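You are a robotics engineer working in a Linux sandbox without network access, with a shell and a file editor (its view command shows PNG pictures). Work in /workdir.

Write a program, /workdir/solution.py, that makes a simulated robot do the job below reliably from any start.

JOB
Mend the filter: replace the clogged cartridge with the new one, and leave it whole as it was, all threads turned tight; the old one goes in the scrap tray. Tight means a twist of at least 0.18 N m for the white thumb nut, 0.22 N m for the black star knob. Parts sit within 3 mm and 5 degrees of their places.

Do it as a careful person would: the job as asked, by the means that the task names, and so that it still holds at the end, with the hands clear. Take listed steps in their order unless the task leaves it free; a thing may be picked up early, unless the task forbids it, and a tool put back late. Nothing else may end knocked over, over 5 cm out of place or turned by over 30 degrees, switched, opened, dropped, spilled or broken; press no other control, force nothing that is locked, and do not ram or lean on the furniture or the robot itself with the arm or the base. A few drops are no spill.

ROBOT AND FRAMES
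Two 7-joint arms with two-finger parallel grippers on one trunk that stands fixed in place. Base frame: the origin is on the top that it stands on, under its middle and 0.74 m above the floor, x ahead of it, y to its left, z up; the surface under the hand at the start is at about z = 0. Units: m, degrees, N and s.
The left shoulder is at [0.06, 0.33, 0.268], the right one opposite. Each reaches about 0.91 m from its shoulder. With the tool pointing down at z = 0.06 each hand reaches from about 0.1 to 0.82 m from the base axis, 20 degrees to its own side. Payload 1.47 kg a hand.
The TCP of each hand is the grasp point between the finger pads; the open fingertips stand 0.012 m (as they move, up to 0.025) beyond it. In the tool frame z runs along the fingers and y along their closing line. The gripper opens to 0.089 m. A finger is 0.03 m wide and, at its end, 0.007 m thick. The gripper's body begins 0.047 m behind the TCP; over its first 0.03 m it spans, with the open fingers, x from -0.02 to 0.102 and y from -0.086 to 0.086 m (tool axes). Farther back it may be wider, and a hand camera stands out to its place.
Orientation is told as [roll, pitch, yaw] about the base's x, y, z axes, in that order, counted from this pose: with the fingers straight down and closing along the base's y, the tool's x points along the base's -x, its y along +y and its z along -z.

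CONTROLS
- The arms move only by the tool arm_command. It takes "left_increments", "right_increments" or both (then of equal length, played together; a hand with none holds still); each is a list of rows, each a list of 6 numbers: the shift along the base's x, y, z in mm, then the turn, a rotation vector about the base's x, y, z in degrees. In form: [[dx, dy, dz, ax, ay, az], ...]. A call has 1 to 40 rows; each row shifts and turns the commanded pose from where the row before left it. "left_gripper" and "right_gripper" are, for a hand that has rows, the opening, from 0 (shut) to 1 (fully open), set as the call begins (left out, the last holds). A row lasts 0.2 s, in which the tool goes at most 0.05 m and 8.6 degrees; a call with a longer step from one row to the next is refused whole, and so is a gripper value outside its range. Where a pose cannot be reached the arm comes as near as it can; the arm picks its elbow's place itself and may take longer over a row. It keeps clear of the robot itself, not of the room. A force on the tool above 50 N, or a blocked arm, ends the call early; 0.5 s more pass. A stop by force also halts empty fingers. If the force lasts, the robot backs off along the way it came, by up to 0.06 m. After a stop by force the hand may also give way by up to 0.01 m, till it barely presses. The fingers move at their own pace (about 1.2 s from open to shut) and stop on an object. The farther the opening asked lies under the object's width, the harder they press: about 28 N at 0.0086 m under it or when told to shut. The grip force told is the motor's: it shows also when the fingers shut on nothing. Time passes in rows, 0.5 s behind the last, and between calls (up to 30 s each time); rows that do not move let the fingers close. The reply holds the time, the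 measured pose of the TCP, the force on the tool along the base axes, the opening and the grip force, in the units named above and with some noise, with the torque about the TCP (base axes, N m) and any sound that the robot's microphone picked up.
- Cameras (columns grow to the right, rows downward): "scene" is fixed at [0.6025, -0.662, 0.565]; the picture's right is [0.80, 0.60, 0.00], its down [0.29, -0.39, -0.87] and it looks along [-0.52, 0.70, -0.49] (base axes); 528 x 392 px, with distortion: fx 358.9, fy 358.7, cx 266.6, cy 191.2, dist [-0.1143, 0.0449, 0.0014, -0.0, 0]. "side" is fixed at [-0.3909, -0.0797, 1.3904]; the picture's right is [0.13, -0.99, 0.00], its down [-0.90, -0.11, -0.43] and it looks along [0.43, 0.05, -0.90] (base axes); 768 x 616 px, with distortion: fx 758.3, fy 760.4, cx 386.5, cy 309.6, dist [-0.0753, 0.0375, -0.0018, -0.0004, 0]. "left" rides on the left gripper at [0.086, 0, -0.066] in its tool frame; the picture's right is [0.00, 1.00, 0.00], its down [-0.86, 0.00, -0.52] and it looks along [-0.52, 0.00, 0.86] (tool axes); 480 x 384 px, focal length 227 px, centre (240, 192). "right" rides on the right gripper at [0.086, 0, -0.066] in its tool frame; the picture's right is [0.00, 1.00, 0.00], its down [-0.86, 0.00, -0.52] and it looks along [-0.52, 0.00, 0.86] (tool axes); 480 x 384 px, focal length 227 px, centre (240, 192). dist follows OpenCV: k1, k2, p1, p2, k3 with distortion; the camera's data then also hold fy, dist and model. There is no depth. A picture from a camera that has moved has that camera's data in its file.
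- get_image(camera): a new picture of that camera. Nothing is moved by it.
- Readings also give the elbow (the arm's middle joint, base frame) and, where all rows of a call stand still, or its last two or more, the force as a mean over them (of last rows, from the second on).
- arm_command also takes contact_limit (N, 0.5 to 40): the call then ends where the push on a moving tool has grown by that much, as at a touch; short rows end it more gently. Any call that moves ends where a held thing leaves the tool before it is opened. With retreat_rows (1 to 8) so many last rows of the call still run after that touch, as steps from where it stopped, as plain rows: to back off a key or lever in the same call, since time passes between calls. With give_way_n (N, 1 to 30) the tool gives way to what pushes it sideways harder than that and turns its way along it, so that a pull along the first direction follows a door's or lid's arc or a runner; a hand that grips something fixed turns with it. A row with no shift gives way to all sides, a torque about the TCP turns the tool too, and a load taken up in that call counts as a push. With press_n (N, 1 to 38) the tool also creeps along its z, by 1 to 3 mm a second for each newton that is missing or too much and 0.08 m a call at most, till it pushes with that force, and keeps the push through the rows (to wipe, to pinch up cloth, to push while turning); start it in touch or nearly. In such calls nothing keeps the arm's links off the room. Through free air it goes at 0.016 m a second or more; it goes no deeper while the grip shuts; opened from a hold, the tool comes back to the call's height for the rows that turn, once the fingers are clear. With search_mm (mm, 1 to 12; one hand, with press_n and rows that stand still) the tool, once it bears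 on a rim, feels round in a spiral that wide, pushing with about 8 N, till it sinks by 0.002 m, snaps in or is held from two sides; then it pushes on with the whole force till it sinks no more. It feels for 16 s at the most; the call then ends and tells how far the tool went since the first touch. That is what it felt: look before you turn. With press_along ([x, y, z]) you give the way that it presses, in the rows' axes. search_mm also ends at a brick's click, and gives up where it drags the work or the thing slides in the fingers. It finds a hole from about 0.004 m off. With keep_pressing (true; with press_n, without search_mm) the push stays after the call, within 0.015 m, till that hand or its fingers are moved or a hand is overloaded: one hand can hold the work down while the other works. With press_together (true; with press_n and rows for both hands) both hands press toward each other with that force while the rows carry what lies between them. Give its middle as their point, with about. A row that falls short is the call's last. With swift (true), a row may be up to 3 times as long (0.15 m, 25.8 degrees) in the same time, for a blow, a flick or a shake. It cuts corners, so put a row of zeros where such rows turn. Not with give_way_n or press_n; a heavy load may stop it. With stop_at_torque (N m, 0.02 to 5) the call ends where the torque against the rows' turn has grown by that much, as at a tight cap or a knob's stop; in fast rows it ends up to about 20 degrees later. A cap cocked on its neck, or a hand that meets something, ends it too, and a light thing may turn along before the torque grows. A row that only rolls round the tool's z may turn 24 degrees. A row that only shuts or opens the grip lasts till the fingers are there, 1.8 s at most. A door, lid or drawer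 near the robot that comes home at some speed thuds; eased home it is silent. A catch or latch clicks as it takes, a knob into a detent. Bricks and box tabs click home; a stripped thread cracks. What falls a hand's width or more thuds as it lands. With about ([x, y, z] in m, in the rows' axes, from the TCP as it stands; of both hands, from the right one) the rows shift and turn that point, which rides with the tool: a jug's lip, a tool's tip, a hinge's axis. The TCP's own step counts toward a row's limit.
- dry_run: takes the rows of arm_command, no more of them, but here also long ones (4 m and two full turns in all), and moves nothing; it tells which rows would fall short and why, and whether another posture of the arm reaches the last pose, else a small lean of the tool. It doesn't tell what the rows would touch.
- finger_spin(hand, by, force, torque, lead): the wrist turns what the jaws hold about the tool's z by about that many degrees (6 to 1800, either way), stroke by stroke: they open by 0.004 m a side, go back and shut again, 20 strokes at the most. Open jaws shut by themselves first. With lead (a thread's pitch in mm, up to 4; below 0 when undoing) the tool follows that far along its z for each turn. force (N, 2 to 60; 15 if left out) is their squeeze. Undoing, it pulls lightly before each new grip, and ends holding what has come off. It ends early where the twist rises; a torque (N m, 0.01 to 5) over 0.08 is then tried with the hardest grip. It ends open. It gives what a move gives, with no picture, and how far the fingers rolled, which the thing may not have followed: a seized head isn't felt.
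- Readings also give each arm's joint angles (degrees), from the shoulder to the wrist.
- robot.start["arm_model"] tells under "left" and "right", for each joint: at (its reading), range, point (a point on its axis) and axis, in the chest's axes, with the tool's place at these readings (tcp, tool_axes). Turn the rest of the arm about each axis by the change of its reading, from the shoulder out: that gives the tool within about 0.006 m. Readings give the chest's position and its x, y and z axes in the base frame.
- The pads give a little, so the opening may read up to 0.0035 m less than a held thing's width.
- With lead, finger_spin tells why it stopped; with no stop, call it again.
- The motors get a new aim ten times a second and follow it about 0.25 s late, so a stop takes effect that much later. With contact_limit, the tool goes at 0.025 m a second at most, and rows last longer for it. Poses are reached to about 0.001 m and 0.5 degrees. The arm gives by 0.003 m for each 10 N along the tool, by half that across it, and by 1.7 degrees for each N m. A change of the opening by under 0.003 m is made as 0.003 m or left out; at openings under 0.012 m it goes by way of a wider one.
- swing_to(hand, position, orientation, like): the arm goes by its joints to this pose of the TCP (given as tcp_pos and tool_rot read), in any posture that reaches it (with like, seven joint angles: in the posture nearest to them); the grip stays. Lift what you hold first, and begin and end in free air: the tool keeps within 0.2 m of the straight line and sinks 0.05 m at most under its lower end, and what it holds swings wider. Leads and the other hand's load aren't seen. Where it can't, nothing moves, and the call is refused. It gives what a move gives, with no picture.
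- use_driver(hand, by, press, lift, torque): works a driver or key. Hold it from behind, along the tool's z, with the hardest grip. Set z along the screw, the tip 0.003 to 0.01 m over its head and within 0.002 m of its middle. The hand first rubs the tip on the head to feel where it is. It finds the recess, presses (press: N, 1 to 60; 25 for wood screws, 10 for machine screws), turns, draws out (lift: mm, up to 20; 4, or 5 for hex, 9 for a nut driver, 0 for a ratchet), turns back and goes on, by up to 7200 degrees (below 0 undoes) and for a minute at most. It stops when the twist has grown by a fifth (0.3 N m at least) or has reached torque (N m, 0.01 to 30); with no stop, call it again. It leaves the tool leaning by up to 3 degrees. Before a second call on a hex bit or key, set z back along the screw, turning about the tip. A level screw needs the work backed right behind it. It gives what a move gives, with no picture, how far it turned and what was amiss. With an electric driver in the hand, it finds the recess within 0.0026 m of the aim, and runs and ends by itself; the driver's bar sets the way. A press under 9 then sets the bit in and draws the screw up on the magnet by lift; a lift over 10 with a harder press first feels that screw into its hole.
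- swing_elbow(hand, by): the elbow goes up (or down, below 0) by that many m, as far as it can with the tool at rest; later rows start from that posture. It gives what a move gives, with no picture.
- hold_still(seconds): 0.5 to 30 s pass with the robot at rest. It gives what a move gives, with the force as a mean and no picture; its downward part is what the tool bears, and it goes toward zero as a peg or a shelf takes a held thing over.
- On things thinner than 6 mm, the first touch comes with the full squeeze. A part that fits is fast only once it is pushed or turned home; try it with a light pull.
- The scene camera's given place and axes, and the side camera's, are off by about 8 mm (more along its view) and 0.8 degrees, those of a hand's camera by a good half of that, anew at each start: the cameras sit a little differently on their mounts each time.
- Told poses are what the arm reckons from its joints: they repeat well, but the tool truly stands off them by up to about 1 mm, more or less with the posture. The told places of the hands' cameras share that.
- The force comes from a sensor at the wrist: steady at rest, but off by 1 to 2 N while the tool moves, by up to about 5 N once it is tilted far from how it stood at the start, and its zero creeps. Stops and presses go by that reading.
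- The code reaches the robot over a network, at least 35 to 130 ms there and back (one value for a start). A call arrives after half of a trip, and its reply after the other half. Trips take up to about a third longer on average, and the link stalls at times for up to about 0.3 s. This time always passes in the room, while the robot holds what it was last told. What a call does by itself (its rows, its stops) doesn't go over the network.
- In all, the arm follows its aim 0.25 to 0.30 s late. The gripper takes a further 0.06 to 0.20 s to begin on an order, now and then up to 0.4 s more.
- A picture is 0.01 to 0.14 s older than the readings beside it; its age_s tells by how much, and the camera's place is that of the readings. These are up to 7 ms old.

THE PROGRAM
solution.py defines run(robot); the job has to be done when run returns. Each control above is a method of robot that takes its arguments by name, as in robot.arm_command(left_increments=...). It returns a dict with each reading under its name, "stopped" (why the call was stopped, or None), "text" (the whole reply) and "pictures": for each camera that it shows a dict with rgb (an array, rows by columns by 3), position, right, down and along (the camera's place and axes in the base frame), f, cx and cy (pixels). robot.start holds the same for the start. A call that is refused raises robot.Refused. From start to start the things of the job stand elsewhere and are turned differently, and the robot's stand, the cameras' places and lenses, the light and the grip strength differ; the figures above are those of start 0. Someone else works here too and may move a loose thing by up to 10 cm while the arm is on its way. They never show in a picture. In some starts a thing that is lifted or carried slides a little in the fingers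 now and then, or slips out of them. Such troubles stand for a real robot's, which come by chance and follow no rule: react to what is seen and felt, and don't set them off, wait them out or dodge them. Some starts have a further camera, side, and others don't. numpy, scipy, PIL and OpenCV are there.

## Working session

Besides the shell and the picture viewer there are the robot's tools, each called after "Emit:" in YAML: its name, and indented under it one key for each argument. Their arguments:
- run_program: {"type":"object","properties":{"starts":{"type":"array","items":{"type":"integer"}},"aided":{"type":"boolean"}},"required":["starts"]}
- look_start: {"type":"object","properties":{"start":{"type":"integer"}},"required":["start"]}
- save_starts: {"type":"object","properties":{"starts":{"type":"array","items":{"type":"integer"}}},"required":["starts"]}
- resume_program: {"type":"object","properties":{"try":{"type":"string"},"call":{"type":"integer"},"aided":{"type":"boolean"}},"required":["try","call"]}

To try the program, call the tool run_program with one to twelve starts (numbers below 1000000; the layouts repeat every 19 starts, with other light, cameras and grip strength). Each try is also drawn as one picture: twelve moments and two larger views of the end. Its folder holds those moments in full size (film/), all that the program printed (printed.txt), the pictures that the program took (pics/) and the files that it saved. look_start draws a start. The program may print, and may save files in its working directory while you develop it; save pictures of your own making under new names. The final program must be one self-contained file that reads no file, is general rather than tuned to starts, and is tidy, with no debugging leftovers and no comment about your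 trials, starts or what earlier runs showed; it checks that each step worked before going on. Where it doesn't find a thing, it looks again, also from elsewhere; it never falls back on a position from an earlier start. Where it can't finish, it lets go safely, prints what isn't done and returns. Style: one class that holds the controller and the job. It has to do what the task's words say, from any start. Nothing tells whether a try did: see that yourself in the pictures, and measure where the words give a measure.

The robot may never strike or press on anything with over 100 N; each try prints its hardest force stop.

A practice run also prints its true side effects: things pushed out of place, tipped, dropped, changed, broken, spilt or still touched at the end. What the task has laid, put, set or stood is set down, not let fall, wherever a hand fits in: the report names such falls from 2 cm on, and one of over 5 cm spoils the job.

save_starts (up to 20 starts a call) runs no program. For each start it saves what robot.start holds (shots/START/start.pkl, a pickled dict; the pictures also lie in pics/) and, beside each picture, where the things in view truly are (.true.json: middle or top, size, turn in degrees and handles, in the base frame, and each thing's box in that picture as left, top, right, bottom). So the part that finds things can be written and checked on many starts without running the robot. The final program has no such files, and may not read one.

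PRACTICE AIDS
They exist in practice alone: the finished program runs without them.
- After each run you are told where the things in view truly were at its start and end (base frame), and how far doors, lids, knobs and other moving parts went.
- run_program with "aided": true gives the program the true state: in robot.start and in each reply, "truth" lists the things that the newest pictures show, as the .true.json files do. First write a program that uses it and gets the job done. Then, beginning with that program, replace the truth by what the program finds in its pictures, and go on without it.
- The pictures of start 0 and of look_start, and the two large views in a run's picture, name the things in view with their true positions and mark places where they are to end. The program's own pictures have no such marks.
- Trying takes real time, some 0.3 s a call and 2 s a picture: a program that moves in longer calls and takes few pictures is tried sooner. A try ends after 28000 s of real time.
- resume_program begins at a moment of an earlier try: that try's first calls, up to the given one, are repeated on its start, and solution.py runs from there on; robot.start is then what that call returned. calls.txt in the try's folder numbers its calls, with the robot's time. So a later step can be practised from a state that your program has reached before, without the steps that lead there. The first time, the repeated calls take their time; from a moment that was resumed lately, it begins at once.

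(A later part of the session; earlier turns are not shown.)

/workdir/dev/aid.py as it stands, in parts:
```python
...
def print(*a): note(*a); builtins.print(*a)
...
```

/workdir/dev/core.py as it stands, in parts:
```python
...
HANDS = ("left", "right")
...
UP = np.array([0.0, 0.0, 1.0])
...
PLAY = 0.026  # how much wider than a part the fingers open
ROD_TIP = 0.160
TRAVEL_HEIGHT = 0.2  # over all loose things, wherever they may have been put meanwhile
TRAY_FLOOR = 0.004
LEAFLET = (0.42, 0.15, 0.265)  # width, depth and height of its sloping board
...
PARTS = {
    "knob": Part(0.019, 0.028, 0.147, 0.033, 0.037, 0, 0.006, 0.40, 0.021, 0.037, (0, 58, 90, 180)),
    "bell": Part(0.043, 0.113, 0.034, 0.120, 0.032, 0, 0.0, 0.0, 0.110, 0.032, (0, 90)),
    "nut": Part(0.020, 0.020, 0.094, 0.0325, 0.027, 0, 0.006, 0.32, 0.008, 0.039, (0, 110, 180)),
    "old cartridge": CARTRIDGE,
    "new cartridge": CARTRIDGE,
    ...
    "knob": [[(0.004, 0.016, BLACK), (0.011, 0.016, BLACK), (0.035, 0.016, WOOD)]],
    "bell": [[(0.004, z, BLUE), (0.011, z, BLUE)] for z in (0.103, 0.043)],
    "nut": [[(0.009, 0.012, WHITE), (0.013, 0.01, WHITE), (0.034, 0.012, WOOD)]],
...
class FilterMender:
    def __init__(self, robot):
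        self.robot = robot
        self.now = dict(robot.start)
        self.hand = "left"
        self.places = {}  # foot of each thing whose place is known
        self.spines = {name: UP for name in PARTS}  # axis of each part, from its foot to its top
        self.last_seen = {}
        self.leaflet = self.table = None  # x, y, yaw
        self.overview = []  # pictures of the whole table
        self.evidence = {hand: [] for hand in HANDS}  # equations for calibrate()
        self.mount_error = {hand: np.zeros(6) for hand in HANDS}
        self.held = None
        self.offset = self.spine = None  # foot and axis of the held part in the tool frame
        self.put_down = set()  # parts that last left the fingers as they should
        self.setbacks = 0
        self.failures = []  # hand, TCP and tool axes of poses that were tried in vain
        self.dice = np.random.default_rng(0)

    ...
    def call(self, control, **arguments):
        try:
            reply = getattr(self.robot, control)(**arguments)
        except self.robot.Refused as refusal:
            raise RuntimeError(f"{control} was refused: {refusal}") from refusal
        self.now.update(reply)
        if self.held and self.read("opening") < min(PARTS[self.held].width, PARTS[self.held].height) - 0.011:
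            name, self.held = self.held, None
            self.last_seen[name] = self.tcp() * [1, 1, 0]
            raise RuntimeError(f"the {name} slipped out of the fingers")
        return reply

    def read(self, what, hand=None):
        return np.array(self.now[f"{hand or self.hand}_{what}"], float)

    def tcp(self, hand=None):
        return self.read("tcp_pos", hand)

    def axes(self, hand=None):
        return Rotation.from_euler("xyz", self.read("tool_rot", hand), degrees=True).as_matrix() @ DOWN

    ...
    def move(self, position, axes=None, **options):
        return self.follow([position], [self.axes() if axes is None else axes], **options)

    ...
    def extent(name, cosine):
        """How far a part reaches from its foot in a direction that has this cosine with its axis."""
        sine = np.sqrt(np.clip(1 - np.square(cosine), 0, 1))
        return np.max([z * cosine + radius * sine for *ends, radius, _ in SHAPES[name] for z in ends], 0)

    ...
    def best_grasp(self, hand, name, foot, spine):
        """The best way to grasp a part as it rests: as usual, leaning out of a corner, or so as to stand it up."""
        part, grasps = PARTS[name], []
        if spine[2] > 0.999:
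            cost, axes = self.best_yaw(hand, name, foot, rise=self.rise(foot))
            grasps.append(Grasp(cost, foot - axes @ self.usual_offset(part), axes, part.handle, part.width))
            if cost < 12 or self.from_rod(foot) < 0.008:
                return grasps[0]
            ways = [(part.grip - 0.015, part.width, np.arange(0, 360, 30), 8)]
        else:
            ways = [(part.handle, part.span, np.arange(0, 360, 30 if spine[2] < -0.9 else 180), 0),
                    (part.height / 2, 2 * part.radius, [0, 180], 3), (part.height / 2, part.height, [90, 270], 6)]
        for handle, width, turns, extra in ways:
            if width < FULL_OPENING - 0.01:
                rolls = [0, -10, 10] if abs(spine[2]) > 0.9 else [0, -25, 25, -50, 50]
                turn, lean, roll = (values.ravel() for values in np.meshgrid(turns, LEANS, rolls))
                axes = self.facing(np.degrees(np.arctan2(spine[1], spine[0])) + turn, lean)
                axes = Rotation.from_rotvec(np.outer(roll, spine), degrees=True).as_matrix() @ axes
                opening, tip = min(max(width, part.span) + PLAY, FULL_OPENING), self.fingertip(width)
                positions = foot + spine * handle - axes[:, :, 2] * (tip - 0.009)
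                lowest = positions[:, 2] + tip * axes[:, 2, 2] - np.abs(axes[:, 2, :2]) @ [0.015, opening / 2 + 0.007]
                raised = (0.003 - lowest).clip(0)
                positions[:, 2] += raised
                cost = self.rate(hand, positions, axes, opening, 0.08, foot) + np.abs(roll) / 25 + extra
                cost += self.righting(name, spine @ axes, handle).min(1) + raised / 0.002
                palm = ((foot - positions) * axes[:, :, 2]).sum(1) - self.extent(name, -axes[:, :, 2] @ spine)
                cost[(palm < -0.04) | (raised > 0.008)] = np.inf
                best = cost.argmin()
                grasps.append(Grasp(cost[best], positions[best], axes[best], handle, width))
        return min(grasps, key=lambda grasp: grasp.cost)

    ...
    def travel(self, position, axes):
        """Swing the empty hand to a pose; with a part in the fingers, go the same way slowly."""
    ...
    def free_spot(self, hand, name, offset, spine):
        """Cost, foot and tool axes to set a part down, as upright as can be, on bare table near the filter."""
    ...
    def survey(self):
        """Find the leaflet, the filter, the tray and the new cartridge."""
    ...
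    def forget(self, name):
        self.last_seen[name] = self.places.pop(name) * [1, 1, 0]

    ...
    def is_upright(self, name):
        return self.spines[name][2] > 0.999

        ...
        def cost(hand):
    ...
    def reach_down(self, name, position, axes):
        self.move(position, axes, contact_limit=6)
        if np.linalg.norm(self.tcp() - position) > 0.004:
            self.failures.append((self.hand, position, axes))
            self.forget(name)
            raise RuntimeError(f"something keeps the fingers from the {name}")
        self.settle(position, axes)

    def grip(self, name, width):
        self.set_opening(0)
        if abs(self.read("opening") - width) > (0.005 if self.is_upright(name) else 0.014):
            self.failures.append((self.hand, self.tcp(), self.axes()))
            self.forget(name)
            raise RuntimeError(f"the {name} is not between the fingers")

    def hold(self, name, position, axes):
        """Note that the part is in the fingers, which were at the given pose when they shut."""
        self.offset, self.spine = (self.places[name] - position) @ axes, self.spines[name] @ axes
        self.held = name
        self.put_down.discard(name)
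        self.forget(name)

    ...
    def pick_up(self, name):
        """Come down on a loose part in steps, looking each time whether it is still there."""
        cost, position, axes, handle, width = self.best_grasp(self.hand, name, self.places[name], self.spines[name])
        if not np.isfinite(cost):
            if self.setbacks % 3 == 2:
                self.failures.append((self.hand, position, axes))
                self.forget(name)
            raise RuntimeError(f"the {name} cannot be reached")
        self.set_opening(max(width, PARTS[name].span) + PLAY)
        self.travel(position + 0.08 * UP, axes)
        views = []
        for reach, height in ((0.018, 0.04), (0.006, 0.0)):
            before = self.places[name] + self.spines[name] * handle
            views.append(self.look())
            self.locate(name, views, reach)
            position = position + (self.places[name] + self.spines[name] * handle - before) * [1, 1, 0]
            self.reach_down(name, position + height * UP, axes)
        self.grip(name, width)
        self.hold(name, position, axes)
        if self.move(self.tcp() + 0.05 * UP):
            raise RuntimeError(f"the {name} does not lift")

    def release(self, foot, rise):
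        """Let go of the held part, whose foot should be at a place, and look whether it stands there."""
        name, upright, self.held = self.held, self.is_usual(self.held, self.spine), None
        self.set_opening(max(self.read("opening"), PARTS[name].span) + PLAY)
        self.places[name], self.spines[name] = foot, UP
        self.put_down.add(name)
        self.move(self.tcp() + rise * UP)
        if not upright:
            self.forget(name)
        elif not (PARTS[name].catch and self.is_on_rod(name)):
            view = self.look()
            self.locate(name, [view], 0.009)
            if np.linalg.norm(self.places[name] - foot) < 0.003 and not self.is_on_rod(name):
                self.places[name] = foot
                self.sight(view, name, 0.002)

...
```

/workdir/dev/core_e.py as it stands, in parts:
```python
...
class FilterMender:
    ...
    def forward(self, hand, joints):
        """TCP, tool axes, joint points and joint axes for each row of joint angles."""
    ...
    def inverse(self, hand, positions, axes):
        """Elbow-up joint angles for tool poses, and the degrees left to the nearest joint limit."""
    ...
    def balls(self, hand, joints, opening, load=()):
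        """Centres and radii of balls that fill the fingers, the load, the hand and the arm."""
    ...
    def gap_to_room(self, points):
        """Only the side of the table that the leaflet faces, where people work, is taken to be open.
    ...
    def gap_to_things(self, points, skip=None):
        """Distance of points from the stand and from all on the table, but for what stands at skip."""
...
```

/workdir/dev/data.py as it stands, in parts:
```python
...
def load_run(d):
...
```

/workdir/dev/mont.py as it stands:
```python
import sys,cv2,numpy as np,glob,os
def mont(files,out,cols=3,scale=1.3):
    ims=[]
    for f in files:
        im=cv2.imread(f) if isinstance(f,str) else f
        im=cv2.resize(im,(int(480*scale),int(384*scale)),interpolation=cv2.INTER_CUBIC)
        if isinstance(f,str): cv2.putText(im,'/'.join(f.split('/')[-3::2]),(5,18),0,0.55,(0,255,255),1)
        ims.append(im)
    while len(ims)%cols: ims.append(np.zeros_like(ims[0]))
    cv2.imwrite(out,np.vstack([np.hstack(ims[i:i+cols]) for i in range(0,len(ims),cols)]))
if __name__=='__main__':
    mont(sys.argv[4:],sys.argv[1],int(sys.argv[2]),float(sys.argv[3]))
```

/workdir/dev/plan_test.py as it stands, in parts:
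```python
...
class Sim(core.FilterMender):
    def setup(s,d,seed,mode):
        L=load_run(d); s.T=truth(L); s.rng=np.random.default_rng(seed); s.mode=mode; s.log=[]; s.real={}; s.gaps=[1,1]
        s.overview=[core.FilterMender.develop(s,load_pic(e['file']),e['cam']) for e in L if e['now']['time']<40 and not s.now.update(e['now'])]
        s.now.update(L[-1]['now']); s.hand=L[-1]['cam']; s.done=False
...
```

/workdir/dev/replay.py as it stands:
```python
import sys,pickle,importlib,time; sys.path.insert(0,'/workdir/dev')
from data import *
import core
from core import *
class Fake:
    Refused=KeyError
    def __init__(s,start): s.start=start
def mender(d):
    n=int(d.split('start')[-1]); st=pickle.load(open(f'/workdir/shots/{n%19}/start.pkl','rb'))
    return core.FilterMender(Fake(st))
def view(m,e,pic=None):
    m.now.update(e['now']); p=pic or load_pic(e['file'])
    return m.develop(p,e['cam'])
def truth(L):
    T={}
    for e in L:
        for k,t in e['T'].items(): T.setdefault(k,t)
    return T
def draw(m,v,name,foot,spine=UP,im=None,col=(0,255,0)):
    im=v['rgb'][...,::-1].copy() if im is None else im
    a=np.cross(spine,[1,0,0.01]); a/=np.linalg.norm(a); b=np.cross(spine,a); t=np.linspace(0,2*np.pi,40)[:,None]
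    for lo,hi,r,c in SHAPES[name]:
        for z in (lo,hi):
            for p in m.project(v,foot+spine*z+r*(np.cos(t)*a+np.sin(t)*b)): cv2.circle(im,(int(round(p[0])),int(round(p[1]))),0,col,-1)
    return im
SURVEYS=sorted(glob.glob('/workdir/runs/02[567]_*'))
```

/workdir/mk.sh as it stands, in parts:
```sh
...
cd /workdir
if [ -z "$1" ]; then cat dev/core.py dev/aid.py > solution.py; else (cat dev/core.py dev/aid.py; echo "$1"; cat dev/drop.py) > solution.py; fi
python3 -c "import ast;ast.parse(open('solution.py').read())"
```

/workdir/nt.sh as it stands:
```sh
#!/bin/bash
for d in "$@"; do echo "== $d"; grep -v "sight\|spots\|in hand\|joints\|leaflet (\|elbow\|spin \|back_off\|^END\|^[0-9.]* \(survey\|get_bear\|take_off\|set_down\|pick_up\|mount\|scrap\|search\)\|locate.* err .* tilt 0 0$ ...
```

```bash
cd /workdir && cat dev/plan_test.py | head -50; grep -h "leaflet (" runs/036_start17/notes.txt runs/036_start4/notes.txt runs/036_start3/notes.txt | cut -c1-150; grep -h "FORCED DROP bell" -A6 runs/03[026]_*/notes.txt | grep -h "FORCED\|examine" | awk '/FORCED/{printf "\n%s ", $NF; f=1; next} f{print $(NF-3),$(NF-2),$(NF-1),$NF; f=0}' | grep .
```

```text
from replay import *
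from multiprocessing import Pool
np.set_printoptions(precision=2)
class Sim(core.FilterMender):
    def setup(s,d,seed,mode):
        L=load_run(d); s.T=truth(L); s.rng=np.random.default_rng(seed); s.mode=mode; s.log=[]; s.real={}; s.gaps=[1,1]
        s.overview=[core.FilterMender.develop(s,load_pic(e['file']),e['cam']) for e in L if e['now']['time']<40 and not s.now.update(e['now'])]
        s.now.update(L[-1]['now']); s.hand=L[-1]['cam']; s.done=False
    def survey(s):
        T=s.T; t=T.get('leaflet')
        if t: y=np.radians(t['yaw']); s.leaflet=np.r_[np.array(t['centre'][:2])+0.02*np.array([np.sin(y),-np.cos(y)]),t['yaw']]
        else: s.leaflet=np.array([-.2,-.05,128])
        f=T['black star knob']['centre']; s.table=np.array([f[0],f[1],90 if abs(f[0]-.22)<.005 else 135]); s.table[2]+=180*(np.cos(np.radians(s.table[2]-s.leaflet[2]))<0)
        for n,k in (('filter','black star knob'),('tray','scrap tray'),('new cartridge','cartridge')): s.places[n]=np.r_[T[k]['centre'][:2],0]
        s.places.update({n:s.on_rod(p.seat) for n,p in PARTS.items() if n!='new cartridge'}); s.get_bearings()
    def put(s,p,a):
        j,room=s.inverse(s.hand,p,a)
        if room[0]<-5: s.log.append('UNREACH'); return
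        s.now.update({s.hand+'_tcp_pos':np.array(p),s.hand+'_tool_rot':Rotation.from_matrix(a@DOWN).as_euler('xyz',degrees=True),s.hand+'_joint angles':j[0]})
        g,ap=s.clearance(s.hand,j,float(s.read('opening')),skip=None); s.gaps[1]=min(s.gaps[1],ap[0])
    def follow(s,P,A,**k): s.put(P[-1],A[-1])
    def call(s,c,**k):
        if c=='swing_to':
            p,a=s.forward(s.hand,k['like'])[:2]; s.put(np.array(k['position']),a[0])
        return {'stopped':'come off' if c=='finger_spin' else None}
    def set_opening(s,o): s.now[s.hand+'_opening']=min(o,FULL_OPENING)
    def grip(s,n,w): s.set_opening(w)
    def look(s,c=None): return {'told':(0,[s.axes()[:,1]])}
    def look_from_afar(s): return []
    def sight(s,*a): s.evidence[s.hand]=[1]; return True
    def calibrate(s,*a): pass
    def straighten(s): pass
    def tighten(s): pass
    def spots(s,v,n,a,r): return [(s.places[n],1)]
    def use(s,h):
        if h!=s.hand: s.log.append(h[0].upper())
        super().use(h)
    def locate(s,n,v,reach):
        if s.mode and reach==.006 and not s.done and s.rng.random()<(1 if n=='knob' else .3):
            old=s.places[n]; s.forget(n); s.done=True; p=PARTS[n]
            while 1:
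                t=np.radians(s.rng.choice(p.tilts[1:])) if s.mode==2 else 0; b=s.rng.uniform(0,7); sp=np.array([np.sin(t)*np.cos(b),np.sin(t)*np.sin(b),np.cos(t)])
                f=old*[1,1,0]+np.r_[s.rng.uniform(-.07,.07,2)*s.mode,s.extent(n,-sp[2])]
                if min(s.gap_to_things(np.array([f,f+sp*p.height])))>p.radius+.003: break
            s.real[n]=f,sp; s.log.append(f'<{n} {f[:2]} {np.degrees(t):.0f}>'); raise RuntimeError('moved')
    def release(s,foot,rise):
        n=s.held; sp=s.axes()@s.spine; t=np.degrees(np.arccos(sp[2].clip(-1,1))); lim={"knob":24,"nut":42,"bell":28}.get(n,38)
        if t>1: s.log.append(f'tilt{t:.0f}')
        t=0 if t<lim else np.radians(min(PARTS[n].tilts[1:],key=lambda x:abs(x-t))); b=np.arctan2(sp[1],sp[0]); sp=np.array([np.sin(t)*np.cos(b),np.sin(t)*np.sin(b),np.cos(t)])
        s.real[n]=np.r_[foot[:2],s.extent(n,-sp[2])],sp; super().release(foot,rise)
    36.1 leaflet (array([ 0.2196, -0.0004, 90.396 ]), np.float32(5.0198317)) False
    36.1 leaflet (array([   0.4136,   -0.24  , -100.792 ]), np.float64(0.7457189568389218)) ([0.436, -0.232, 0.133], -103.0)
    38.6 leaflet (array([  0.1741,  -0.0499, 134.604 ]), np.float32(4.0930448)) None
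    38.6 leaflet (array([ -0.1958,  -0.0405, 127.327 ]), np.float64(0.6338859841951701)) None
    37.2 leaflet (array([ 0.2358, -0.0499, 91.3365]), np.float32(4.190581)) False
    37.2 leaflet (array([   0.4379,   -0.3443, -110.099 ]), np.float64(0.6556937881484113)) ([0.462, -0.34, 0.133], -108.0)
40 [[0.063, 0.149, 0.057], 0]
25 [[0.097, 0.03, 0.043], 90]
26 [[0.312, -0.043, 0.057], 0]
45 [[1.202, 0.917, -0.691], 132]
30 
37 [[0.193, 0.138, 0.057], 0]
15 [[0.465, 0.385, 0.043], 90]
27 
24 [[0.072, 0.075, 0.052], 79]
46 [[0.24, 0.189, 0.057], 0]
21 
8 [[0.258, 0.177, 0.057], 0]
19 [[0.278, 0.063, 0.069], 48]
9 [[0.187, -0.52, 0.043], 90]
14 [[0.189, -0.286, 0.057], 180]
5 [[0.334, 0.269, 0.049], 132]
5 [[0.067, 0.177, 0.043], 90]
12 [[0.268, -0.246, 0.043], 90]
13 [[0.284, 0.104, 0.049], 132]
12 [[0.27, 0.341, 0.043], 90]
17 [[0.581, -0.073, 0.049], 132]
16 [[0.322, 0.071, 0.057], 0]
24 [[0.592, 0.238, 0.057], 180]
```

```bash
cd /workdir && ls runs/036_start17/pics | sed -n '1,200p' | awk 'NR%2==0' | tr '\n' ' ' | cut -c1-900; python3 - <<'E'
import json
for i,l in enumerate(open('/workdir/runs/036_start17/log.jsonl')):
    e=json.loads(l)
    if 345<e['now']['time']<395: print(i,e['cam'],e['now']['time'])
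E
```

```text
000_left.png 000_right.png 000_scene.png 000_side.png 001_scene.png 002_side.png 003_left.png 004_right.png 006_left.png 012_left.png 020_right.png 026_right.png 031_left.png 034_left.png 038_left.png 042_left.png 068_left.png 070_left.png 073_left.png 078_left.png 083_left.png 088_left.png 103_left.png 105_left.png 109_left.png 113_left.png 118_left.png 122_left.png 124_left.png 127_left.png 130_left.png 132_left.png 135_left.png 139_left.png 144_left.png 148_left.png 150_left.png 153_left.png 155_left.png 158_left.png 160_left.png 162_left.png 165_left.png 169_left.png 175_left.png 178_left.png 180_left.png 183_left.png 186_left.png 188_left.png 190_left.png 192_left.png 195_left.png 199_left.png 204_left.png 208_left.png 210_left.png 213_left.png 215_left.png 217_left.png 220_left.png 225_left.png 230_left.png 233_left.png 235_left.png 238_left.png 241_left.png 243_left.png 245_left.p
18 left 347.7
19 left 350.8
20 left 355.4
21 left 359.7
22 left 365.9
23 left 382.8
24 left 385.0
25 left 389.2
```

```bash
cd /workdir && python3 dev/mont.py v/b132.png 3 1.0 runs/036_start17/pics/078_left.png runs/036_start17/pics/083_left.png runs/036_start17/pics/088_left.png
```

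```text
(no output)
```

View /workdir/v/b132.png

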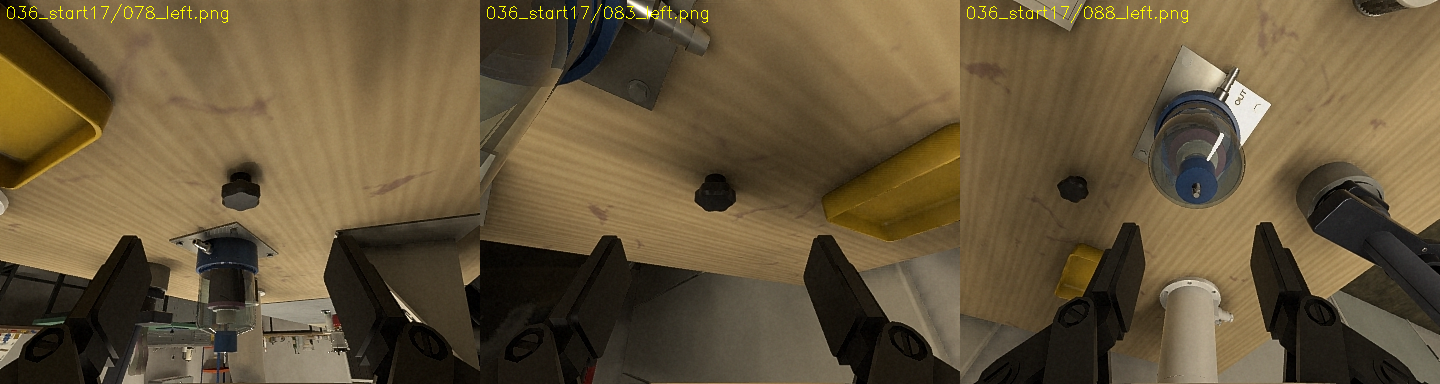

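```bash
cd /workdir/dev && F=$(python3 - <<'E'
from data import *
L=load_run('/workdir/runs/036_start17'); print(*[L[i]['file'] for i in (21,22,25)])
E
); cd .. && python3 dev/mont.py v/b132.png 3 1.0 $F
```

```text
(no output)
```

View /workdir/v/b132.png

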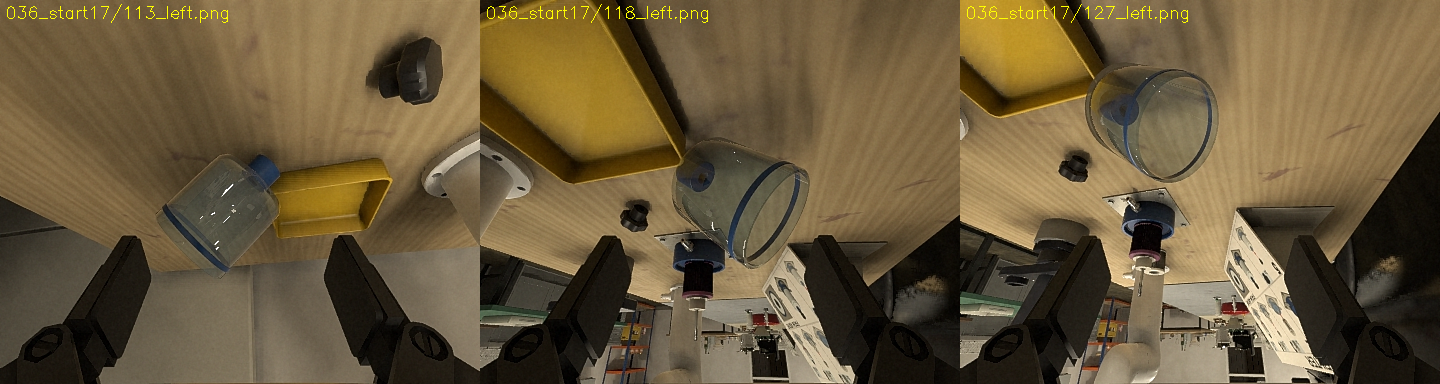

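```bash
cd /workdir && python3 - <<'E'
s=open('dev/core.py').read()
def rep(a,b):
    global s
    assert s.count(a)==1,(s.count(a),a); s=s.replace(a,b)
rep('0.110, 0.032, (0, 90)),','0.110, 0.032, (0, 90, 132, 180)),')
rep('for z in (0.103, 0.043)],','for z in (0.103, 0.043, 0.015)],')
rep('''        self.offset = self.spine = None  # foot and axis of the held part in the tool frame
''','''        self.offset = self.spine = None  # foot and axis of the held part in the tool frame
        self.narrowest = 0.0  # opening under which the fingers have lost it
''')
rep('''if self.held and self.read("opening") < min(PARTS[self.held].width, PARTS[self.held].height) - 0.011:''','''if self.held and self.read("opening") < self.narrowest:''')
rep('''        self.held = name
        self.put_down.discard(name)''','''        self.held, self.narrowest = name, min(self.read("opening"), PARTS[name].width, PARTS[name].height) - 0.011
        self.put_down.discard(name)''')
rep('''            ways = [(part.grip - 0.015, part.width, np.arange(0, 360, 30), 8)]
        else:
            ways = [(part.handle, part.span, np.arange(0, 360, 30 if spine[2] < -0.9 else 180), 0),
                    (part.height / 2, 2 * part.radius, [0, 180], 3), (part.height / 2, part.height, [90, 270], 6)]
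        for handle, width, turns, extra in ways:
''','''            ways = [(part.grip - 0.015, 0, part.width, np.arange(0, 360, 30), 8)]
        else:
            around = np.arange(0, 360, 30 if spine[2] < -0.9 else 180)
            ways = [(part.handle, 0, part.span, around, 0), (part.height / 2, 0, 2 * part.radius, [0, 180], 3),
                    (part.height / 2, 0, part.height, [90, 270], 6)]
            ways += [(0.012, side * BELL_WALL, 0.003, around, 0) for side in (-1, 1) if name == "bell"]
        for handle, aside, width, turns, extra in ways:
''')
rep('''                positions = foot + spine * handle - axes[:, :, 2] * (tip - 0.009)
''','''                positions = foot + spine * handle + axes @ [0, aside, 0.009 - tip]
''')
rep('''                cost[(palm < -0.04) | (raised > 0.008)] = np.inf
''','''                into = axes[:, :, 2] @ spine
                fits = (into > 0.83) & (np.abs(axes[:, :, 1] @ spine) < 0.1) if aside else into < 0.35 or ...
                cost[(palm < -0.04) | (raised > 0.008) | ~fits] = np.inf
''')
open('/tmp/x.py','w').write(s)
E
grep -n "def best_grasp" -A40 /tmp/x.py | tail -26
```

```text
351-            if width < FULL_OPENING - 0.01:
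352-                rolls = [0, -10, 10] if abs(spine[2]) > 0.9 else [0, -25, 25, -50, 50]
353-                turn, lean, roll = (values.ravel() for values in np.meshgrid(turns, LEANS, rolls))
354-                axes = self.facing(np.degrees(np.arctan2(spine[1], spine[0])) + turn, lean)
355-                axes = Rotation.from_rotvec(np.outer(roll, spine), degrees=True).as_matrix() @ axes
356-                opening, tip = min(max(width, part.span) + PLAY, FULL_OPENING), self.fingertip(width)
357-                positions = foot + spine * handle + axes @ [0, aside, 0.009 - tip]
358-                lowest = positions[:, 2] + tip * axes[:, 2, 2] - np.abs(axes[:, 2, :2]) @ [0.015, opening / 2 + 0.007]
359-                raised = (0.003 - lowest).clip(0)
360-                positions[:, 2] += raised
361-                cost = self.rate(hand, positions, axes, opening, 0.08, foot) + np.abs(roll) / 25 + extra
362-                cost += self.righting(name, spine @ axes, handle).min(1) + raised / 0.002
363-                palm = ((foot - positions) * axes[:, :, 2]).sum(1) - self.extent(name, -axes[:, :, 2] @ spine)
364-                into = axes[:, :, 2] @ spine
365-                fits = (into > 0.83) & (np.abs(axes[:, :, 1] @ spine) < 0.1) if aside else into < 0.35 or ...
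366-                cost[(palm < -0.04) | (raised > 0.008) | ~fits] = np.inf
367-                best = cost.argmin()
368-                grasps.append(Grasp(cost[best], positions[best], axes[best], handle, width))
369-        return min(grasps, key=lambda grasp: grasp.cost)
370-
371-    def routes(self, position, axes):
372-        """Ways to a pose as lists of joint postures: straight or over a height, then with one or two detours."""
373-        here, begin = self.tcp(), self.read("joint angles")
374-        heights = [TRAVEL_HEIGHT, 0.26, 0.32, 0.4, 0.5, 0.0]
375-        if np.linalg.norm((position - here)[:2]) < 0.03 and np.trace(axes @ self.axes().T) > 2.8:
376-            heights.insert(0, 0.0)
```

```bash
cd /workdir && python3 - <<'E'
s=open('/tmp/x.py').read()
def rep(a,b):
    global s
    assert s.count(a)==1,(s.count(a),a); s=s.replace(a,b)
rep('''                palm = ((foot - positions) * axes[:, :, 2]).sum(1) - self.extent(name, -axes[:, :, 2] @ spine)
                into = axes[:, :, 2] @ spine
                fits = (into > 0.83) & (np.abs(axes[:, :, 1] @ spine) < 0.1) if aside else into < 0.35 or ...
                cost[(palm < -0.04) | (raised > 0.008) | ~fits] = np.inf
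''','''                inward = axes[:, :, 2] @ spine
                palm = ((foot - positions) * axes[:, :, 2]).sum(1) - self.extent(name, -inward)
                cost[(palm < -0.04) | (raised > 0.008) | (inward < (0.83 if aside else -2))] = np.inf
''')
rep('''        """The best way to grasp a part as it rests: as usual, leaning out of a corner, or so as to stand it up."""
''','''        """The best way to grasp a part as it rests: as usual, leaning out of a corner, or so as to stand it up.

        A fallen bell whose neck is out of reach is pinched by its rim, with one finger in its mouth.
        """
''')
rep('''ROD_TIP = 0.160
''','''ROD_TIP = 0.160
BELL_WALL = 0.041  # from the bell's axis
''')
rep('''        self.travel(position + 0.08 * UP, axes)
        views = []
''','''        back = 0 if self.is_upright(name) else 0.035 * axes[:, 2]  # a fallen part may overhang the grasp
        self.travel(position - back + 0.08 * UP, axes)
        views = []
''')
rep('''            self.reach_down(name, position + height * UP, axes)
        self.grip(name, width)
''','''            self.reach_down(name, position - back + height * UP, axes)
        if not self.is_upright(name):
            self.reach_down(name, position, axes)
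        self.grip(name, width)
''')
rep('''        self.move(self.tcp() + rise * UP)
        if not upright:
            self.forget(name)
''','''        if not upright:
            self.move(self.tcp() - 0.035 * self.axes()[:, 2])
        self.move(self.tcp() + rise * UP)
        if not upright:
            self.forget(name)
''')
open('dev/core.py','w').write(s)
E
cat > dev/t_rim.py <<'E'
from plan_test import *
def one(a):
    d,name,f,sp=a; m=Sim(mender(d).robot); m.setup(d,0,0); m.survey(); f=np.array(f); sp=np.array(sp)/np.linalg.norm(sp)
    m.places[name]=f; m.spines[name]=sp; m.places.pop('knob'); out=[]
    for h in HANDS:
        for m.setbacks in (1,4):
            t=time.time(); g=m.best_grasp(h,name,f,sp); txt=f'{d[-11:]} {h} sb{m.setbacks} cost {g.cost:.1f} handle {g.handle} lean {np.degrees(np.arccos(-g.axes[2,2])):.0f} {time.time()-t:.1f}s'
            if np.isfinite(g.cost):
                p=m.places.pop(name); c,foot,ax=m.free_spot(h,name,(f-g.position)@g.axes,sp@g.axes); m.places[name]=p
                if foot is not None: txt+=f' -> {c:.1f} {foot} tilt {np.degrees(np.arccos((ax@(sp@g.axes))[2])):.0f} {time.time()-t:.1f}s'
            out.append(txt)
    return out
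R='/workdir/runs/036_start'
C=[(R+'17','bell',[.3753,.268,.0904],[-.725,-.037,-.688]),(R+'4','bell',[.5492,-.0458,.0902],[.565,-.453,-.69]),(R+'3','bell',[.2687,.0616,.0907],[.24,.7,-.67]),(R+'7','bell',[.594,.2368,.113],[0,0,-1.])]
for o in Pool(2).map(one,C): print(*o,sep='\n')
E
cd dev; tail -22 plan_test.py | head -24; export OMP_NUM_THREADS=1 OPENBLAS_NUM_THREADS=1; python3 t_rim.py
```

```text
        if not np.allclose(foot[:2],s.places['filter'][:2]): s.log.append(f'{n[:3]}{foot[:2]}')
    def search(s,n):
        f=s.real[n][0]; s.use_nearer_hand(f,.22); k=len(s.look_at(f,.22,(0,25,25))); s.log.append(f'v{k}'); s.places[n],s.spines[n]=s.real[n]
    def back_off(s):
        import sys
        super().back_off()
def wrap(n):
    base=getattr(Sim,n)
    def f(s,*a):
        try: return base(s,*a)
        except RuntimeError as e:
            if str(e)!='moved': s.log.append(f'!{n[:4]}:{str(e)[-7:]}')
            raise
    setattr(Sim,n,f)
for n in ('take_off','pick_up','set_down','mount','put_aside','rest','search'): wrap(n)
def one(a):
    d,seed,mode=a; m=Sim(mender(d).robot); m.setup(d,seed,mode); core.print=lambda x:m.log.append('FAIL')
    t=time.time(); m.work(); return f"{d.split('start')[-1]} {seed} apart {m.gaps[1]:.3f} {time.time()-t:.0f}s "+' '.join(m.log).replace('  ',' ')
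if __name__=='__main__':
    mode=int(sys.argv[1]); seeds=range(int(sys.argv[2]),int(sys.argv[3]))
    for r in Pool(2).imap(one,[(d,k*100+i,mode) for k in seeds for i,d in enumerate(SURVEYS[:19])]):
        if mode==0 or '!' in r or 'UNR' in r or len(sys.argv)>4: print(r[:420])multiprocessing.pool.RemoteTraceback: 
"""
Traceback (most recent call last):
  File "/workdir/dev/t_rim.py", line 3, in one
    d,name,f,sp=a; m=Sim(mender(d).robot); m.setup(d,0,0); m.survey(); f=np.array(f); sp=np.array(sp)/np.linalg.norm(sp)
                                                           ~~~~~~~~^^
  File "/workdir/dev/plan_test.py", line 15, in survey
    s.places.update({n:s.on_rod(p.seat) for n,p in PARTS.items() if n!='new cartridge'}); s.get_bearings()
                                                                                          ~~~~~~~~~~~~~~^^
  File "/workdir/dev/core.py", line 802, in get_bearings
    views = self.look_at(self.on_rod(0.12), 0.24, (0, -10, 5))
  File "/workdir/dev/core.py", line 761, in look_at
    self.travel(position, axes)
    ~~~~~~~~~~~^^^^^^^^^^^^^^^^
  File "/workdir/dev/core.py", line 436, in travel
    route = self.plan(position, axes)
  File "/workdir/dev/core.py", line 416, in plan
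    raise RuntimeError("there is no free way for the arm")
RuntimeError: there is no free way for the arm
"""

The above exception was the direct cause of the following exception:

Traceback (most recent call last):
  File "/workdir/dev/t_rim.py", line 15, in <module>
    for o in Pool(2).map(one,C): print(*o,sep='\n')
             ~~~~~~~~~~~^^^^^^^
RuntimeError: there is no free way for the arm
```

```bash
cd /workdir/dev && sed -i "s/m.setup(d,0,0); m.survey();/m.setup(d,0,0); m.get_bearings=lambda:1; m.survey(); m.now.update({h+'_joint angles':REST for h in HANDS});/" t_rim.py; export OMP_NUM_THREADS=1 OPENBLAS_NUM_THREADS=1; python3 t_rim.py
```

```text
036_start17 left sb1 cost 28.2 handle 0.012 lean 26 0.4s -> 38.5 [0.45 0.12 0.06] tilt 100 15.8s
036_start17 left sb4 cost 28.2 handle 0.012 lean 26 0.3s -> 38.5 [0.45 0.12 0.06] tilt 100 14.6s
036_start17 right sb1 cost 27.3 handle 0.012 lean 22 0.3s -> 45.7 [0.37 0.15 0.06] tilt 100 23.3s
036_start17 right sb4 cost 27.3 handle 0.012 lean 22 0.4s -> 45.7 [0.37 0.15 0.06] tilt 100 22.7s
/036_start4 left sb1 cost 28.2 handle 0.012 lean 22 0.4s -> 34.1 [ 0.4  -0.06  0.06] tilt 101 3.1s
/036_start4 left sb4 cost 28.2 handle 0.012 lean 22 0.4s -> 34.1 [ 0.4  -0.06  0.06] tilt 101 2.8s
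/036_start4 right sb1 cost 27.3 handle 0.012 lean 22 0.4s -> 34.9 [ 0.4  -0.04  0.06] tilt 101 4.3s
/036_start4 right sb4 cost 27.3 handle 0.012 lean 22 0.4s -> 34.9 [ 0.4  -0.04  0.06] tilt 101 4.1s
/036_start3 left sb1 cost 14.7 handle 0.11 lean 55 0.3s -> 10.7 [0.42 0.07 0.02] tilt 22 0.5s
/036_start3 left sb4 cost 14.7 handle 0.11 lean 55 0.4s -> 10.7 [0.42 0.07 0.02] tilt 22 0.5s
/036_start3 right sb1 cost 29.9 handle 0.012 lean 26 0.3s -> 37.1 [0.42 0.07 0.05] tilt 99 9.6s
/036_start3 right sb4 cost 29.9 handle 0.012 lean 26 0.3s -> 37.1 [0.42 0.07 0.05] tilt 99 9.5s
/036_start7 left sb1 cost 25.4 handle 0.012 lean 33 1.1s -> 38.5 [0.45 0.12 0.04] tilt 92 11.5s
/036_start7 left sb4 cost 25.4 handle 0.012 lean 33 1.8s -> 38.5 [0.45 0.12 0.04] tilt 92 15.1s
/036_start7 right sb1 cost 25.9 handle 0.012 lean 33 1.1s -> 41.3 [0.35 0.1  0.04] tilt 92 14.1s
/036_start7 right sb4 cost 25.9 handle 0.012 lean 33 1.1s -> 41.3 [0.35 0.1  0.04] tilt 92 15.9s
```

```bash
cd /workdir && grep -h "spots bell\|spots nut\|spots knob\|spots old\|spots new" runs/036_start{3,7,10,16}/notes.txt | awk '$1>100' | cut -c1-130 | awk 'NR%3==0' | head -36; for s in 10 16 18; do W=200 ./nt.sh runs/036_start$s | grep  "==\|TROUBLE\|BRING" | uniq -c | cut -c1-100| awk '{$1=$1};1' | tr '\n' '|' | sed 's/TROUBLE //g; s/|1 /|/g' | cut -c1-1800; echo; done
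```

```text
    450.4 spots knob [([479.0, -38.0, 16.0], 0.85), ([663.0, -164.0, 16.0], 0.76)] [0.482, -0.037, 0.019]
    696.9 spots bell [([350.0, 146.0, 103.0], 0.92), ([323.0, 160.0, 43.0], 0.48)] [0.351, 0.148, 0.057]
    1081.5 spots nut [([493.0, -31.0, 12.0], 0.92), ([273.0, -90.0, 12.0], 0.82)] [0.494, -0.031, 0.01]
    1423.2 spots new cartridge [([291.0, -253.0, 30.0], 0.92), ([265.0, -102.0, 30.0], 0.77)] [0.29, -0.253, 0.027]
    1837.5 spots bell [([294.0, 124.0, 43.0], 0.79), ([312.0, 93.0, 103.0], 0.46)] [0.284, 0.104, 0.049]
    1951.5 spots bell [([296.0, 121.0, 43.0], 0.72), ([300.0, 85.0, 103.0], 0.41)] [0.28, 0.101, 0.048]
    2105.2 spots bell [([296.0, 105.0, 43.0], 0.79), ([322.0, 82.0, 103.0], 0.4)] [0.291, 0.079, 0.048]
    2178.2 spots bell [([293.0, 102.0, 43.0], 0.79), ([310.0, 69.0, 103.0], 0.5)] [0.291, 0.079, 0.048]
    456.6 spots knob [([347.0, 122.0, 16.0], 0.92), ([655.0, 238.0, 16.0], 0.76)] [0.347, 0.12, 0.014]
    931.0 spots nut [([62.0, 145.0, 12.0], 0.92), ([168.0, 29.0, 12.0], 0.82)] [0.063, 0.146, 0.017]
    1295.5 spots new cartridge [([184.0, -312.0, 30.0], 0.9), ([92.0, -278.0, 30.0], 0.78)] [0.188, -0.306, 0.03]
    1720.1 spots bell [([590.0, 196.0, 103.0], 0.54), ([589.0, 227.0, 43.0], 0.48)] [0.592, 0.238, 0.057]
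    1827.7 spots bell [([588.0, 226.0, 43.0], 0.5), ([39.0, -6.0, 103.0], 0.47)] [0.592, 0.238, 0.057]
    1908.0 spots bell [([589.0, 238.0, 43.0], 0.79), ([600.0, 250.0, 103.0], 0.47)] [0.592, 0.238, 0.057]
    2044.1 spots bell [([585.0, 238.0, 43.0], 0.55), ([-100.0, -14.0, 103.0], 0.45)] [0.592, 0.238, 0.057]
    2138.5 spots bell [([586.0, 239.0, 43.0], 0.58), ([-101.0, -14.0, 103.0], 0.42)] [0.592, 0.238, 0.057]
    2171.1 spots bell [([-173.0, -569.0, 103.0], 0.05), ([-172.0, -501.0, 103.0], 0.05)] [0.592, 0.238, 0.057]
    2199.6 spots bell [([-178.0, -58.0, 103.0], 0.05), ([-176.0, 10.0, 103.0], 0.05)] [0.592, 0.238, 0.057]
    2199.6 spots bell [([-184.0, 455.0, 103.0], 0.05), ([-176.0, -181.0, 103.0], 0.05)] [0.592, 0.238, 0.057]
    2199.6 spots bell [([-178.0, -58.0, 103.0], 0.05), ([-176.0, 10.0, 103.0], 0.05)] [0.592, 0.238, 0.057]
    2199.6 spots bell [([-184.0, 455.0, 103.0], 0.05), ([-176.0, -181.0, 103.0], 0.05)] [0.592, 0.238, 0.057]
    486.7 spots bell [([256.0, 176.0, 103.0], 0.92), ([220.0, 168.0, 43.0], 0.48)] [0.258, 0.177, 0.057]
    902.6 spots old cartridge [([30.0, 178.0, 30.0], 0.55), ([-155.0, -0.0, 30.0], 0.23)] [0.032, 0.182, 0.032]
    1198.0 spots old cartridge [([28.0, 178.0, 30.0], 0.55), ([54.0, 208.0, 30.0], 0.16)] [0.03, 0.182, 0.032]
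    1532.1 spots new cartridge [([411.0, -283.0, 30.0], 0.92), ([124.0, -318.0, 30.0], 0.77)] [0.411, -0.283, 0.028]
    1765.2 spots nut [([206.0, 55.0, 12.0], 0.92), ([239.0, 1.0, 12.0], 0.82)] [0.205, 0.056, 0.01]
    2182.1 spots bell [([420.0, -308.0, 103.0], 0.92), ([385.0, -309.0, 43.0], 0.48)] [0.421, -0.306, 0.057]
    456.0 spots knob [([-4.0, -388.0, 16.0], 0.05), ([-12.0, -324.0, 16.0], 0.05)] [0.312, -0.337, 0.063]
    641.2 spots bell [([230.0, -588.0, 43.0], 0.49), ([240.0, -493.0, 103.0], 0.43)] [0.187, -0.52, 0.043]
    1075.3 spots nut [([135.0, -108.0, 12.0], 0.87), ([168.0, -68.0, 12.0], 0.78)] [0.133, -0.104, 0.017]
    1327.1 spots nut [([176.0, -227.0, 12.0], 0.92), ([-29.0, -330.0, 12.0], 0.82)] [0.173, -0.227, 0.01]
    1656.1 spots nut [([400.0, -230.0, 12.0], 0.92), ([328.0, -94.0, 12.0], 0.85)] [0.398, -0.229, 0.01]
    1836.3 spots nut [([71.0, -461.0, 12.0], 0.05), ([73.0, -410.0, 12.0], 0.05)] [0.397, -0.283, 0.062]
    1930.2 spots nut [([327.0, -89.0, 12.0], 0.82), ([400.0, -274.0, 12.0], 0.82)] [0.4, -0.274, 0.01]
    2273.6 spots bell [([-151.0, -4.0, 43.0], 0.36), ([34.0, -21.0, 103.0], 0.36)] [0.189, -0.286, 0.057]
    2336.6 spots bell [([183.0, -286.0, 43.0], 0.83), ([197.0, -277.0, 103.0], 0.49)] [0.176, -0.284, 0.057]
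1 == runs/036_start10|69.0 BRING knob table|set_down forced drop|439.9 BRING bell table|set_down forced drop|505.2 BRING nut table|set_down forced drop|781.7 BRING old cartridge tray|scrap forced drop|search there is no free way for the arm|4 pick_up something keeps the fingers from the old cartridge|1497.1 BRING new cartridge filter|mount forced drop|1670.2 BRING nut filter|mount forced drop|mount the nut slipped out of the fingers|1987.8 BRING bell filter|mount forced drop|set_down the bell slipped out of the fingers|2234.7 BRING knob filter|mount forced drop|

1 == runs/036_start16|70.1 BRING knob table|set_down forced drop|set_down the arm did not get there: stopped in row 7 (left hand): the arm was blocke|592.9 BRING bell table|set_down forced drop|739.7 BRING nut table|set_down forced drop|2 pick_up the nut cannot be reached|1350.7 BRING old cartridge tray|scrap forced drop|1503.6 BRING new cartridge filter|mount forced drop|1610.8 BRING nut filter|pick_up the nut is not where it should be|mount forced drop|set_down something is under the nut|3 pick_up the nut cannot be reached|2178.7 BRING bell filter|mount forced drop|pick_up something keeps the fingers from the bell|3 pick_up the bell is not where it should be|2900.9 BRING knob filter|mount forced drop|

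1 == runs/036_start18|68.6 BRING knob table|set_down forced drop|467.2 BRING bell table|set_down forced drop|648.0 BRING nut table|set_down forced drop|1178.5 BRING old cartridge tray|scrap forced drop|1327.2 BRING new cartridge filter|mount forced drop|8 pick_up the new cartridge cannot be reached|2 search there is no free way for the arm|pick_up the new cartridge cannot be reached|
```

```bash
cd /workdir && grep -n "blocke" -B12 -A3 runs/036_start16/notes.txt | cut -c1-250 | head -30; grep -h "leaflet (" runs/036_start16/notes.txt; grep -n "no free way" -B6 runs/036_start10/notes.txt | cut -c1-200
```

```text
21-    313.4 FORCED DROP knob [ 0.3054 -0.208   0.2457] 25
22-TROUBLE set_down forced drop
23-313.4 back_off left None ()
24-313.4 search left None ('knob',)
25-    321.8 spots knob [([287.0, -261.0, 16.0], 0.92), ([51.0, -29.0, 16.0], 0.77)] [0.284, -0.261, 0.014]
26-    337.0 examine knob [ 0.2866 -0.2607  0.016 ] [186.21   0.6 ] [ 0.2853 -0.261   0.028 ] [ 0. -0. -1.] tilt 180 [[0.284, -0.261, 0.014], 180]
27-    337.0 FOUND knob [ 0.2853 -0.261   0.028 ] [ 0. -0. -1.] err [ 1.3 -0.  -0. ] tilt 180 180
28-337.0 pick_up left None ('knob',)
29-    352.1 locate knob [0.54] err [ 0.8  0.5 -0. ] tilt 180 180
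30-    356.9 locate knob [0.59, 0.59] err [ 0.9  0.5 -0. ] tilt 180 180
31-365.3 set_down left knob (array([0.1983, 0.1722, 0.0232]),)
32-    365.3 in hand before knob [-0.7  0.3  1. ] 180
33:    407.4 arm_command STOPPED stopped in row 7 (left hand): the arm was blocked (forearm on something outside); the commanded pose is now the measured one [0.2132 0.1708 0.2115]
34:TROUBLE set_down the arm did not get there: stopped in row 7 (left hand): the arm was blocked (forearm on something outside); the commanded pose is now the measured one
35-407.4 back_off left knob ()
36-407.4 set_down left knob (array([ 0.3233, -0.3278,  0.0186]),)
37-    407.4 in hand before knob [ 0.2 -0.1 -0. ] 104
--
221-1751.3 back_off left None ()
222-1751.3 search left None ('nut',)
223-    1757.3 spots nut [([324.0, -222.0, 12.0], 0.88), ([261.0, -157.0, 12.0], 0.82)] [0.324, -0.221, 0.017]
224-    1772.1 examine nut [ 0.3243 -0.2223  0.012 ] [162.4    0.39] [ 0.3163 -0.2196  0.0214] [ 0.92 -0.21 -0.34] tilt 110 [[0.324, -0.221, 0.017], 111]
225-    1772.1 FOUND nut [ 0.3163 -0.2196  0.0214] [ 0.9156 -0.2115 -0.342 ] err [ 1.5 -0.7  1. ] tilt 110 111
226-1772.1 pick_up left None ('nut',)
227-    1789.2 locate nut [0.36] err [ 1.8 -0.8  1. ] tilt 110 111
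228-    1794.0 locate nut [0.31, 0.34] err [ 2.1 -1.   1. ] tilt 110 111
229-1799.5 set_down left nut (array([ 0.3484, -0.2278,  0.0109]),)
230-    1799.5 in hand before nut [-2.5  0.1  1.4] 111
231-    1814.2 in hand after nut [ 1.6 -0.1  2.3] 34
232-    1814.2 joints [  27.6   67.7   34.8   58.3   18.4   82.  -117.2]
    37.7 leaflet (array([  0.2595,  -0.0701, 135.396 ]), np.float32(4.68957)) False
    37.7 leaflet (array([  0.4622,   0.0179, -46.436 ]), np.float64(0.7461598563189518)) ([0.468, 0.04, 0.133], -46.0)
79-    825.6 LONG PLAN 11 5 [0.0493 0.1063 0.2247] [0.0374 0.1883 0.3011]
80-    833.7 MOVED scrap tray [0.025, 0.173, 0.015] [0.04, 0.184, 0.015] 0 tcp [0.0374 0.188  0.3005]
81-    835.9 spots tray [([52.0, 191.0, 10.0], 0.58), ([69.0, 148.0, 10.0], 0.52)] [0.04, 0.184, 0.015]
82-835.9 search left None ('old cartridge',)
83-    852.6 spots old cartridge [([29.0, 178.0, 30.0], 0.55), ([69.0, 181.0, 30.0], 0.21)] [0.032, 0.182, 0.032]
84-    858.4 LONG PLAN 130 6 [0.29   0.3099 0.6194] [-0.0203  0.1492  0.1991]
85:TROUBLE search there is no free way for the arm
```

```bash
cd /workdir/dev && python3 - <<'E'
from replay import *
np.set_printoptions(precision=3,suppress=True)
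d='/workdir/runs/036_start16'; L=load_run(d); m=mender(d)
m.table=np.array([0.2595,-0.0701,315.4]); m.leaflet=np.array([0.4622,0.0179,-46.4])
for e in L:
    if 360<e['now']['time']<412:
        m.now.update(e['now']); j=m.read('joint angles','left'); t,a,P,_=m.forward('left',j)
        print(e['now']['time'],e['file'][-14:],j,t[0],'elbow',P[0,3],m.read('elbow','left'),'wrist',P[0,5])
        c,r=m.balls('left',j,0.03); print('  room',(m.gap_to_room(c)-r)[0,-8:],'things',(m.gap_to_things(c)-r)[0,-8:], m.inverse('left',t,a)[0])
E
grep -n "" ../runs/036_start16/calls.txt | awk '/ 40[0-9]\.| 39[0-9]\.| 3[78][0-9]\./' | cut -c1-140 | head
```

```text
84:84 395.4 s get_image
85:85 404.8 s arm_command
86:86 407.4 s arm_commandTraceback (most recent call last):
  File "<stdin>", line 3, in <module>
  File "/workdir/dev/data.py", line 12, in load_run
    while not files[i].endswith('_%s.png'%e['cam']): i+=1
              ~~~~~^^^
IndexError: list index out of range
```

```bash
cd /workdir/dev && ls ../runs/036_start16/pics/*.png | wc -l; wc -l ../runs/036_start16/log.jsonl; python3 - <<'E'
from replay import *
import json
np.set_printoptions(precision=3,suppress=True,linewidth=170)
d='/workdir/runs/036_start16'; L=[json.loads(l) for l in open(d+'/log.jsonl')]; m=mender(d)
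m.table=np.array([0.2595,-0.0701,315.4]); m.leaflet=np.array([0.4622,0.0179,-46.4])
for e in L:
    if 360<e['now']['time']<412:
        m.now.update(e['now']); j=m.read('joint angles','left'); t,a,P,_=m.forward('left',j)
        print(e['now']['time'],j,t[0],'elbow',P[0,3],m.read('elbow','left'),'wrist',P[0,5])
        c,r=m.balls('left',j,0.03); print('  room',(m.gap_to_room(c)-r)[0,-8:],'things',(m.gap_to_things(c)-r)[0,-8:], m.inverse('left',t,a)[0])
E
ls ../runs/036_start16/film; sed -n 80,92p ../runs/036_start16/calls.txt
```

```text
317
313 ../runs/036_start16/log.jsonl
365.3 [61.8 54.4  1.2 59.3 16.5 80.5 47.6] [ 0.29  -0.261  0.081] elbow [0.186 0.093 0.396] [0.186 0.093 0.396] wrist [ 0.344 -0.214  0.329]
  room [0.341 0.394 0.441 0.414 0.377 0.341 0.24  0.112] things [ 0.233  0.182  0.191  0.182  0.13   0.1    0.002 -0.137] [[62.45  54.406  0.    59.256 17.442 80.659 47.187]]
407.4 [  11.6  -34.8  -12.5  160.4   37.4   87.5 -126.2] [0.213 0.171 0.212] elbow [-0.06   0.366  0.538] [-0.06   0.366  0.538] wrist [0.261 0.342 0.399]
  room [0.096 0.13  0.182 0.144 0.072 0.001 0.056 0.112] things [ 0.105  0.116  0.086  0.089  0.113  0.159  0.01  -0.137] [[  -1.96   -33.701    0.     159.641   41.241   92.195 -131.137]]
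00_0s.png
01_29s.png
02_91s.png
03_349s.png
04_545s.png
05_769s.png
06_1124s.png
07_1544s.png
08_2135s.png
09_2505s.png
10_2923s.png
11_3309s.png
80 361.1 s arm_command
81 361.9 s arm_command
82 364.0 s arm_command
83 365.3 s arm_command
84 395.4 s get_image
85 404.8 s arm_command
86 407.4 s arm_command
87 437.4 s get_image
88 446.1 s arm_command
89 447.9 s arm_command
90 448.7 s arm_command
91 448.7 s get_image
92 451.5 s arm_command
```

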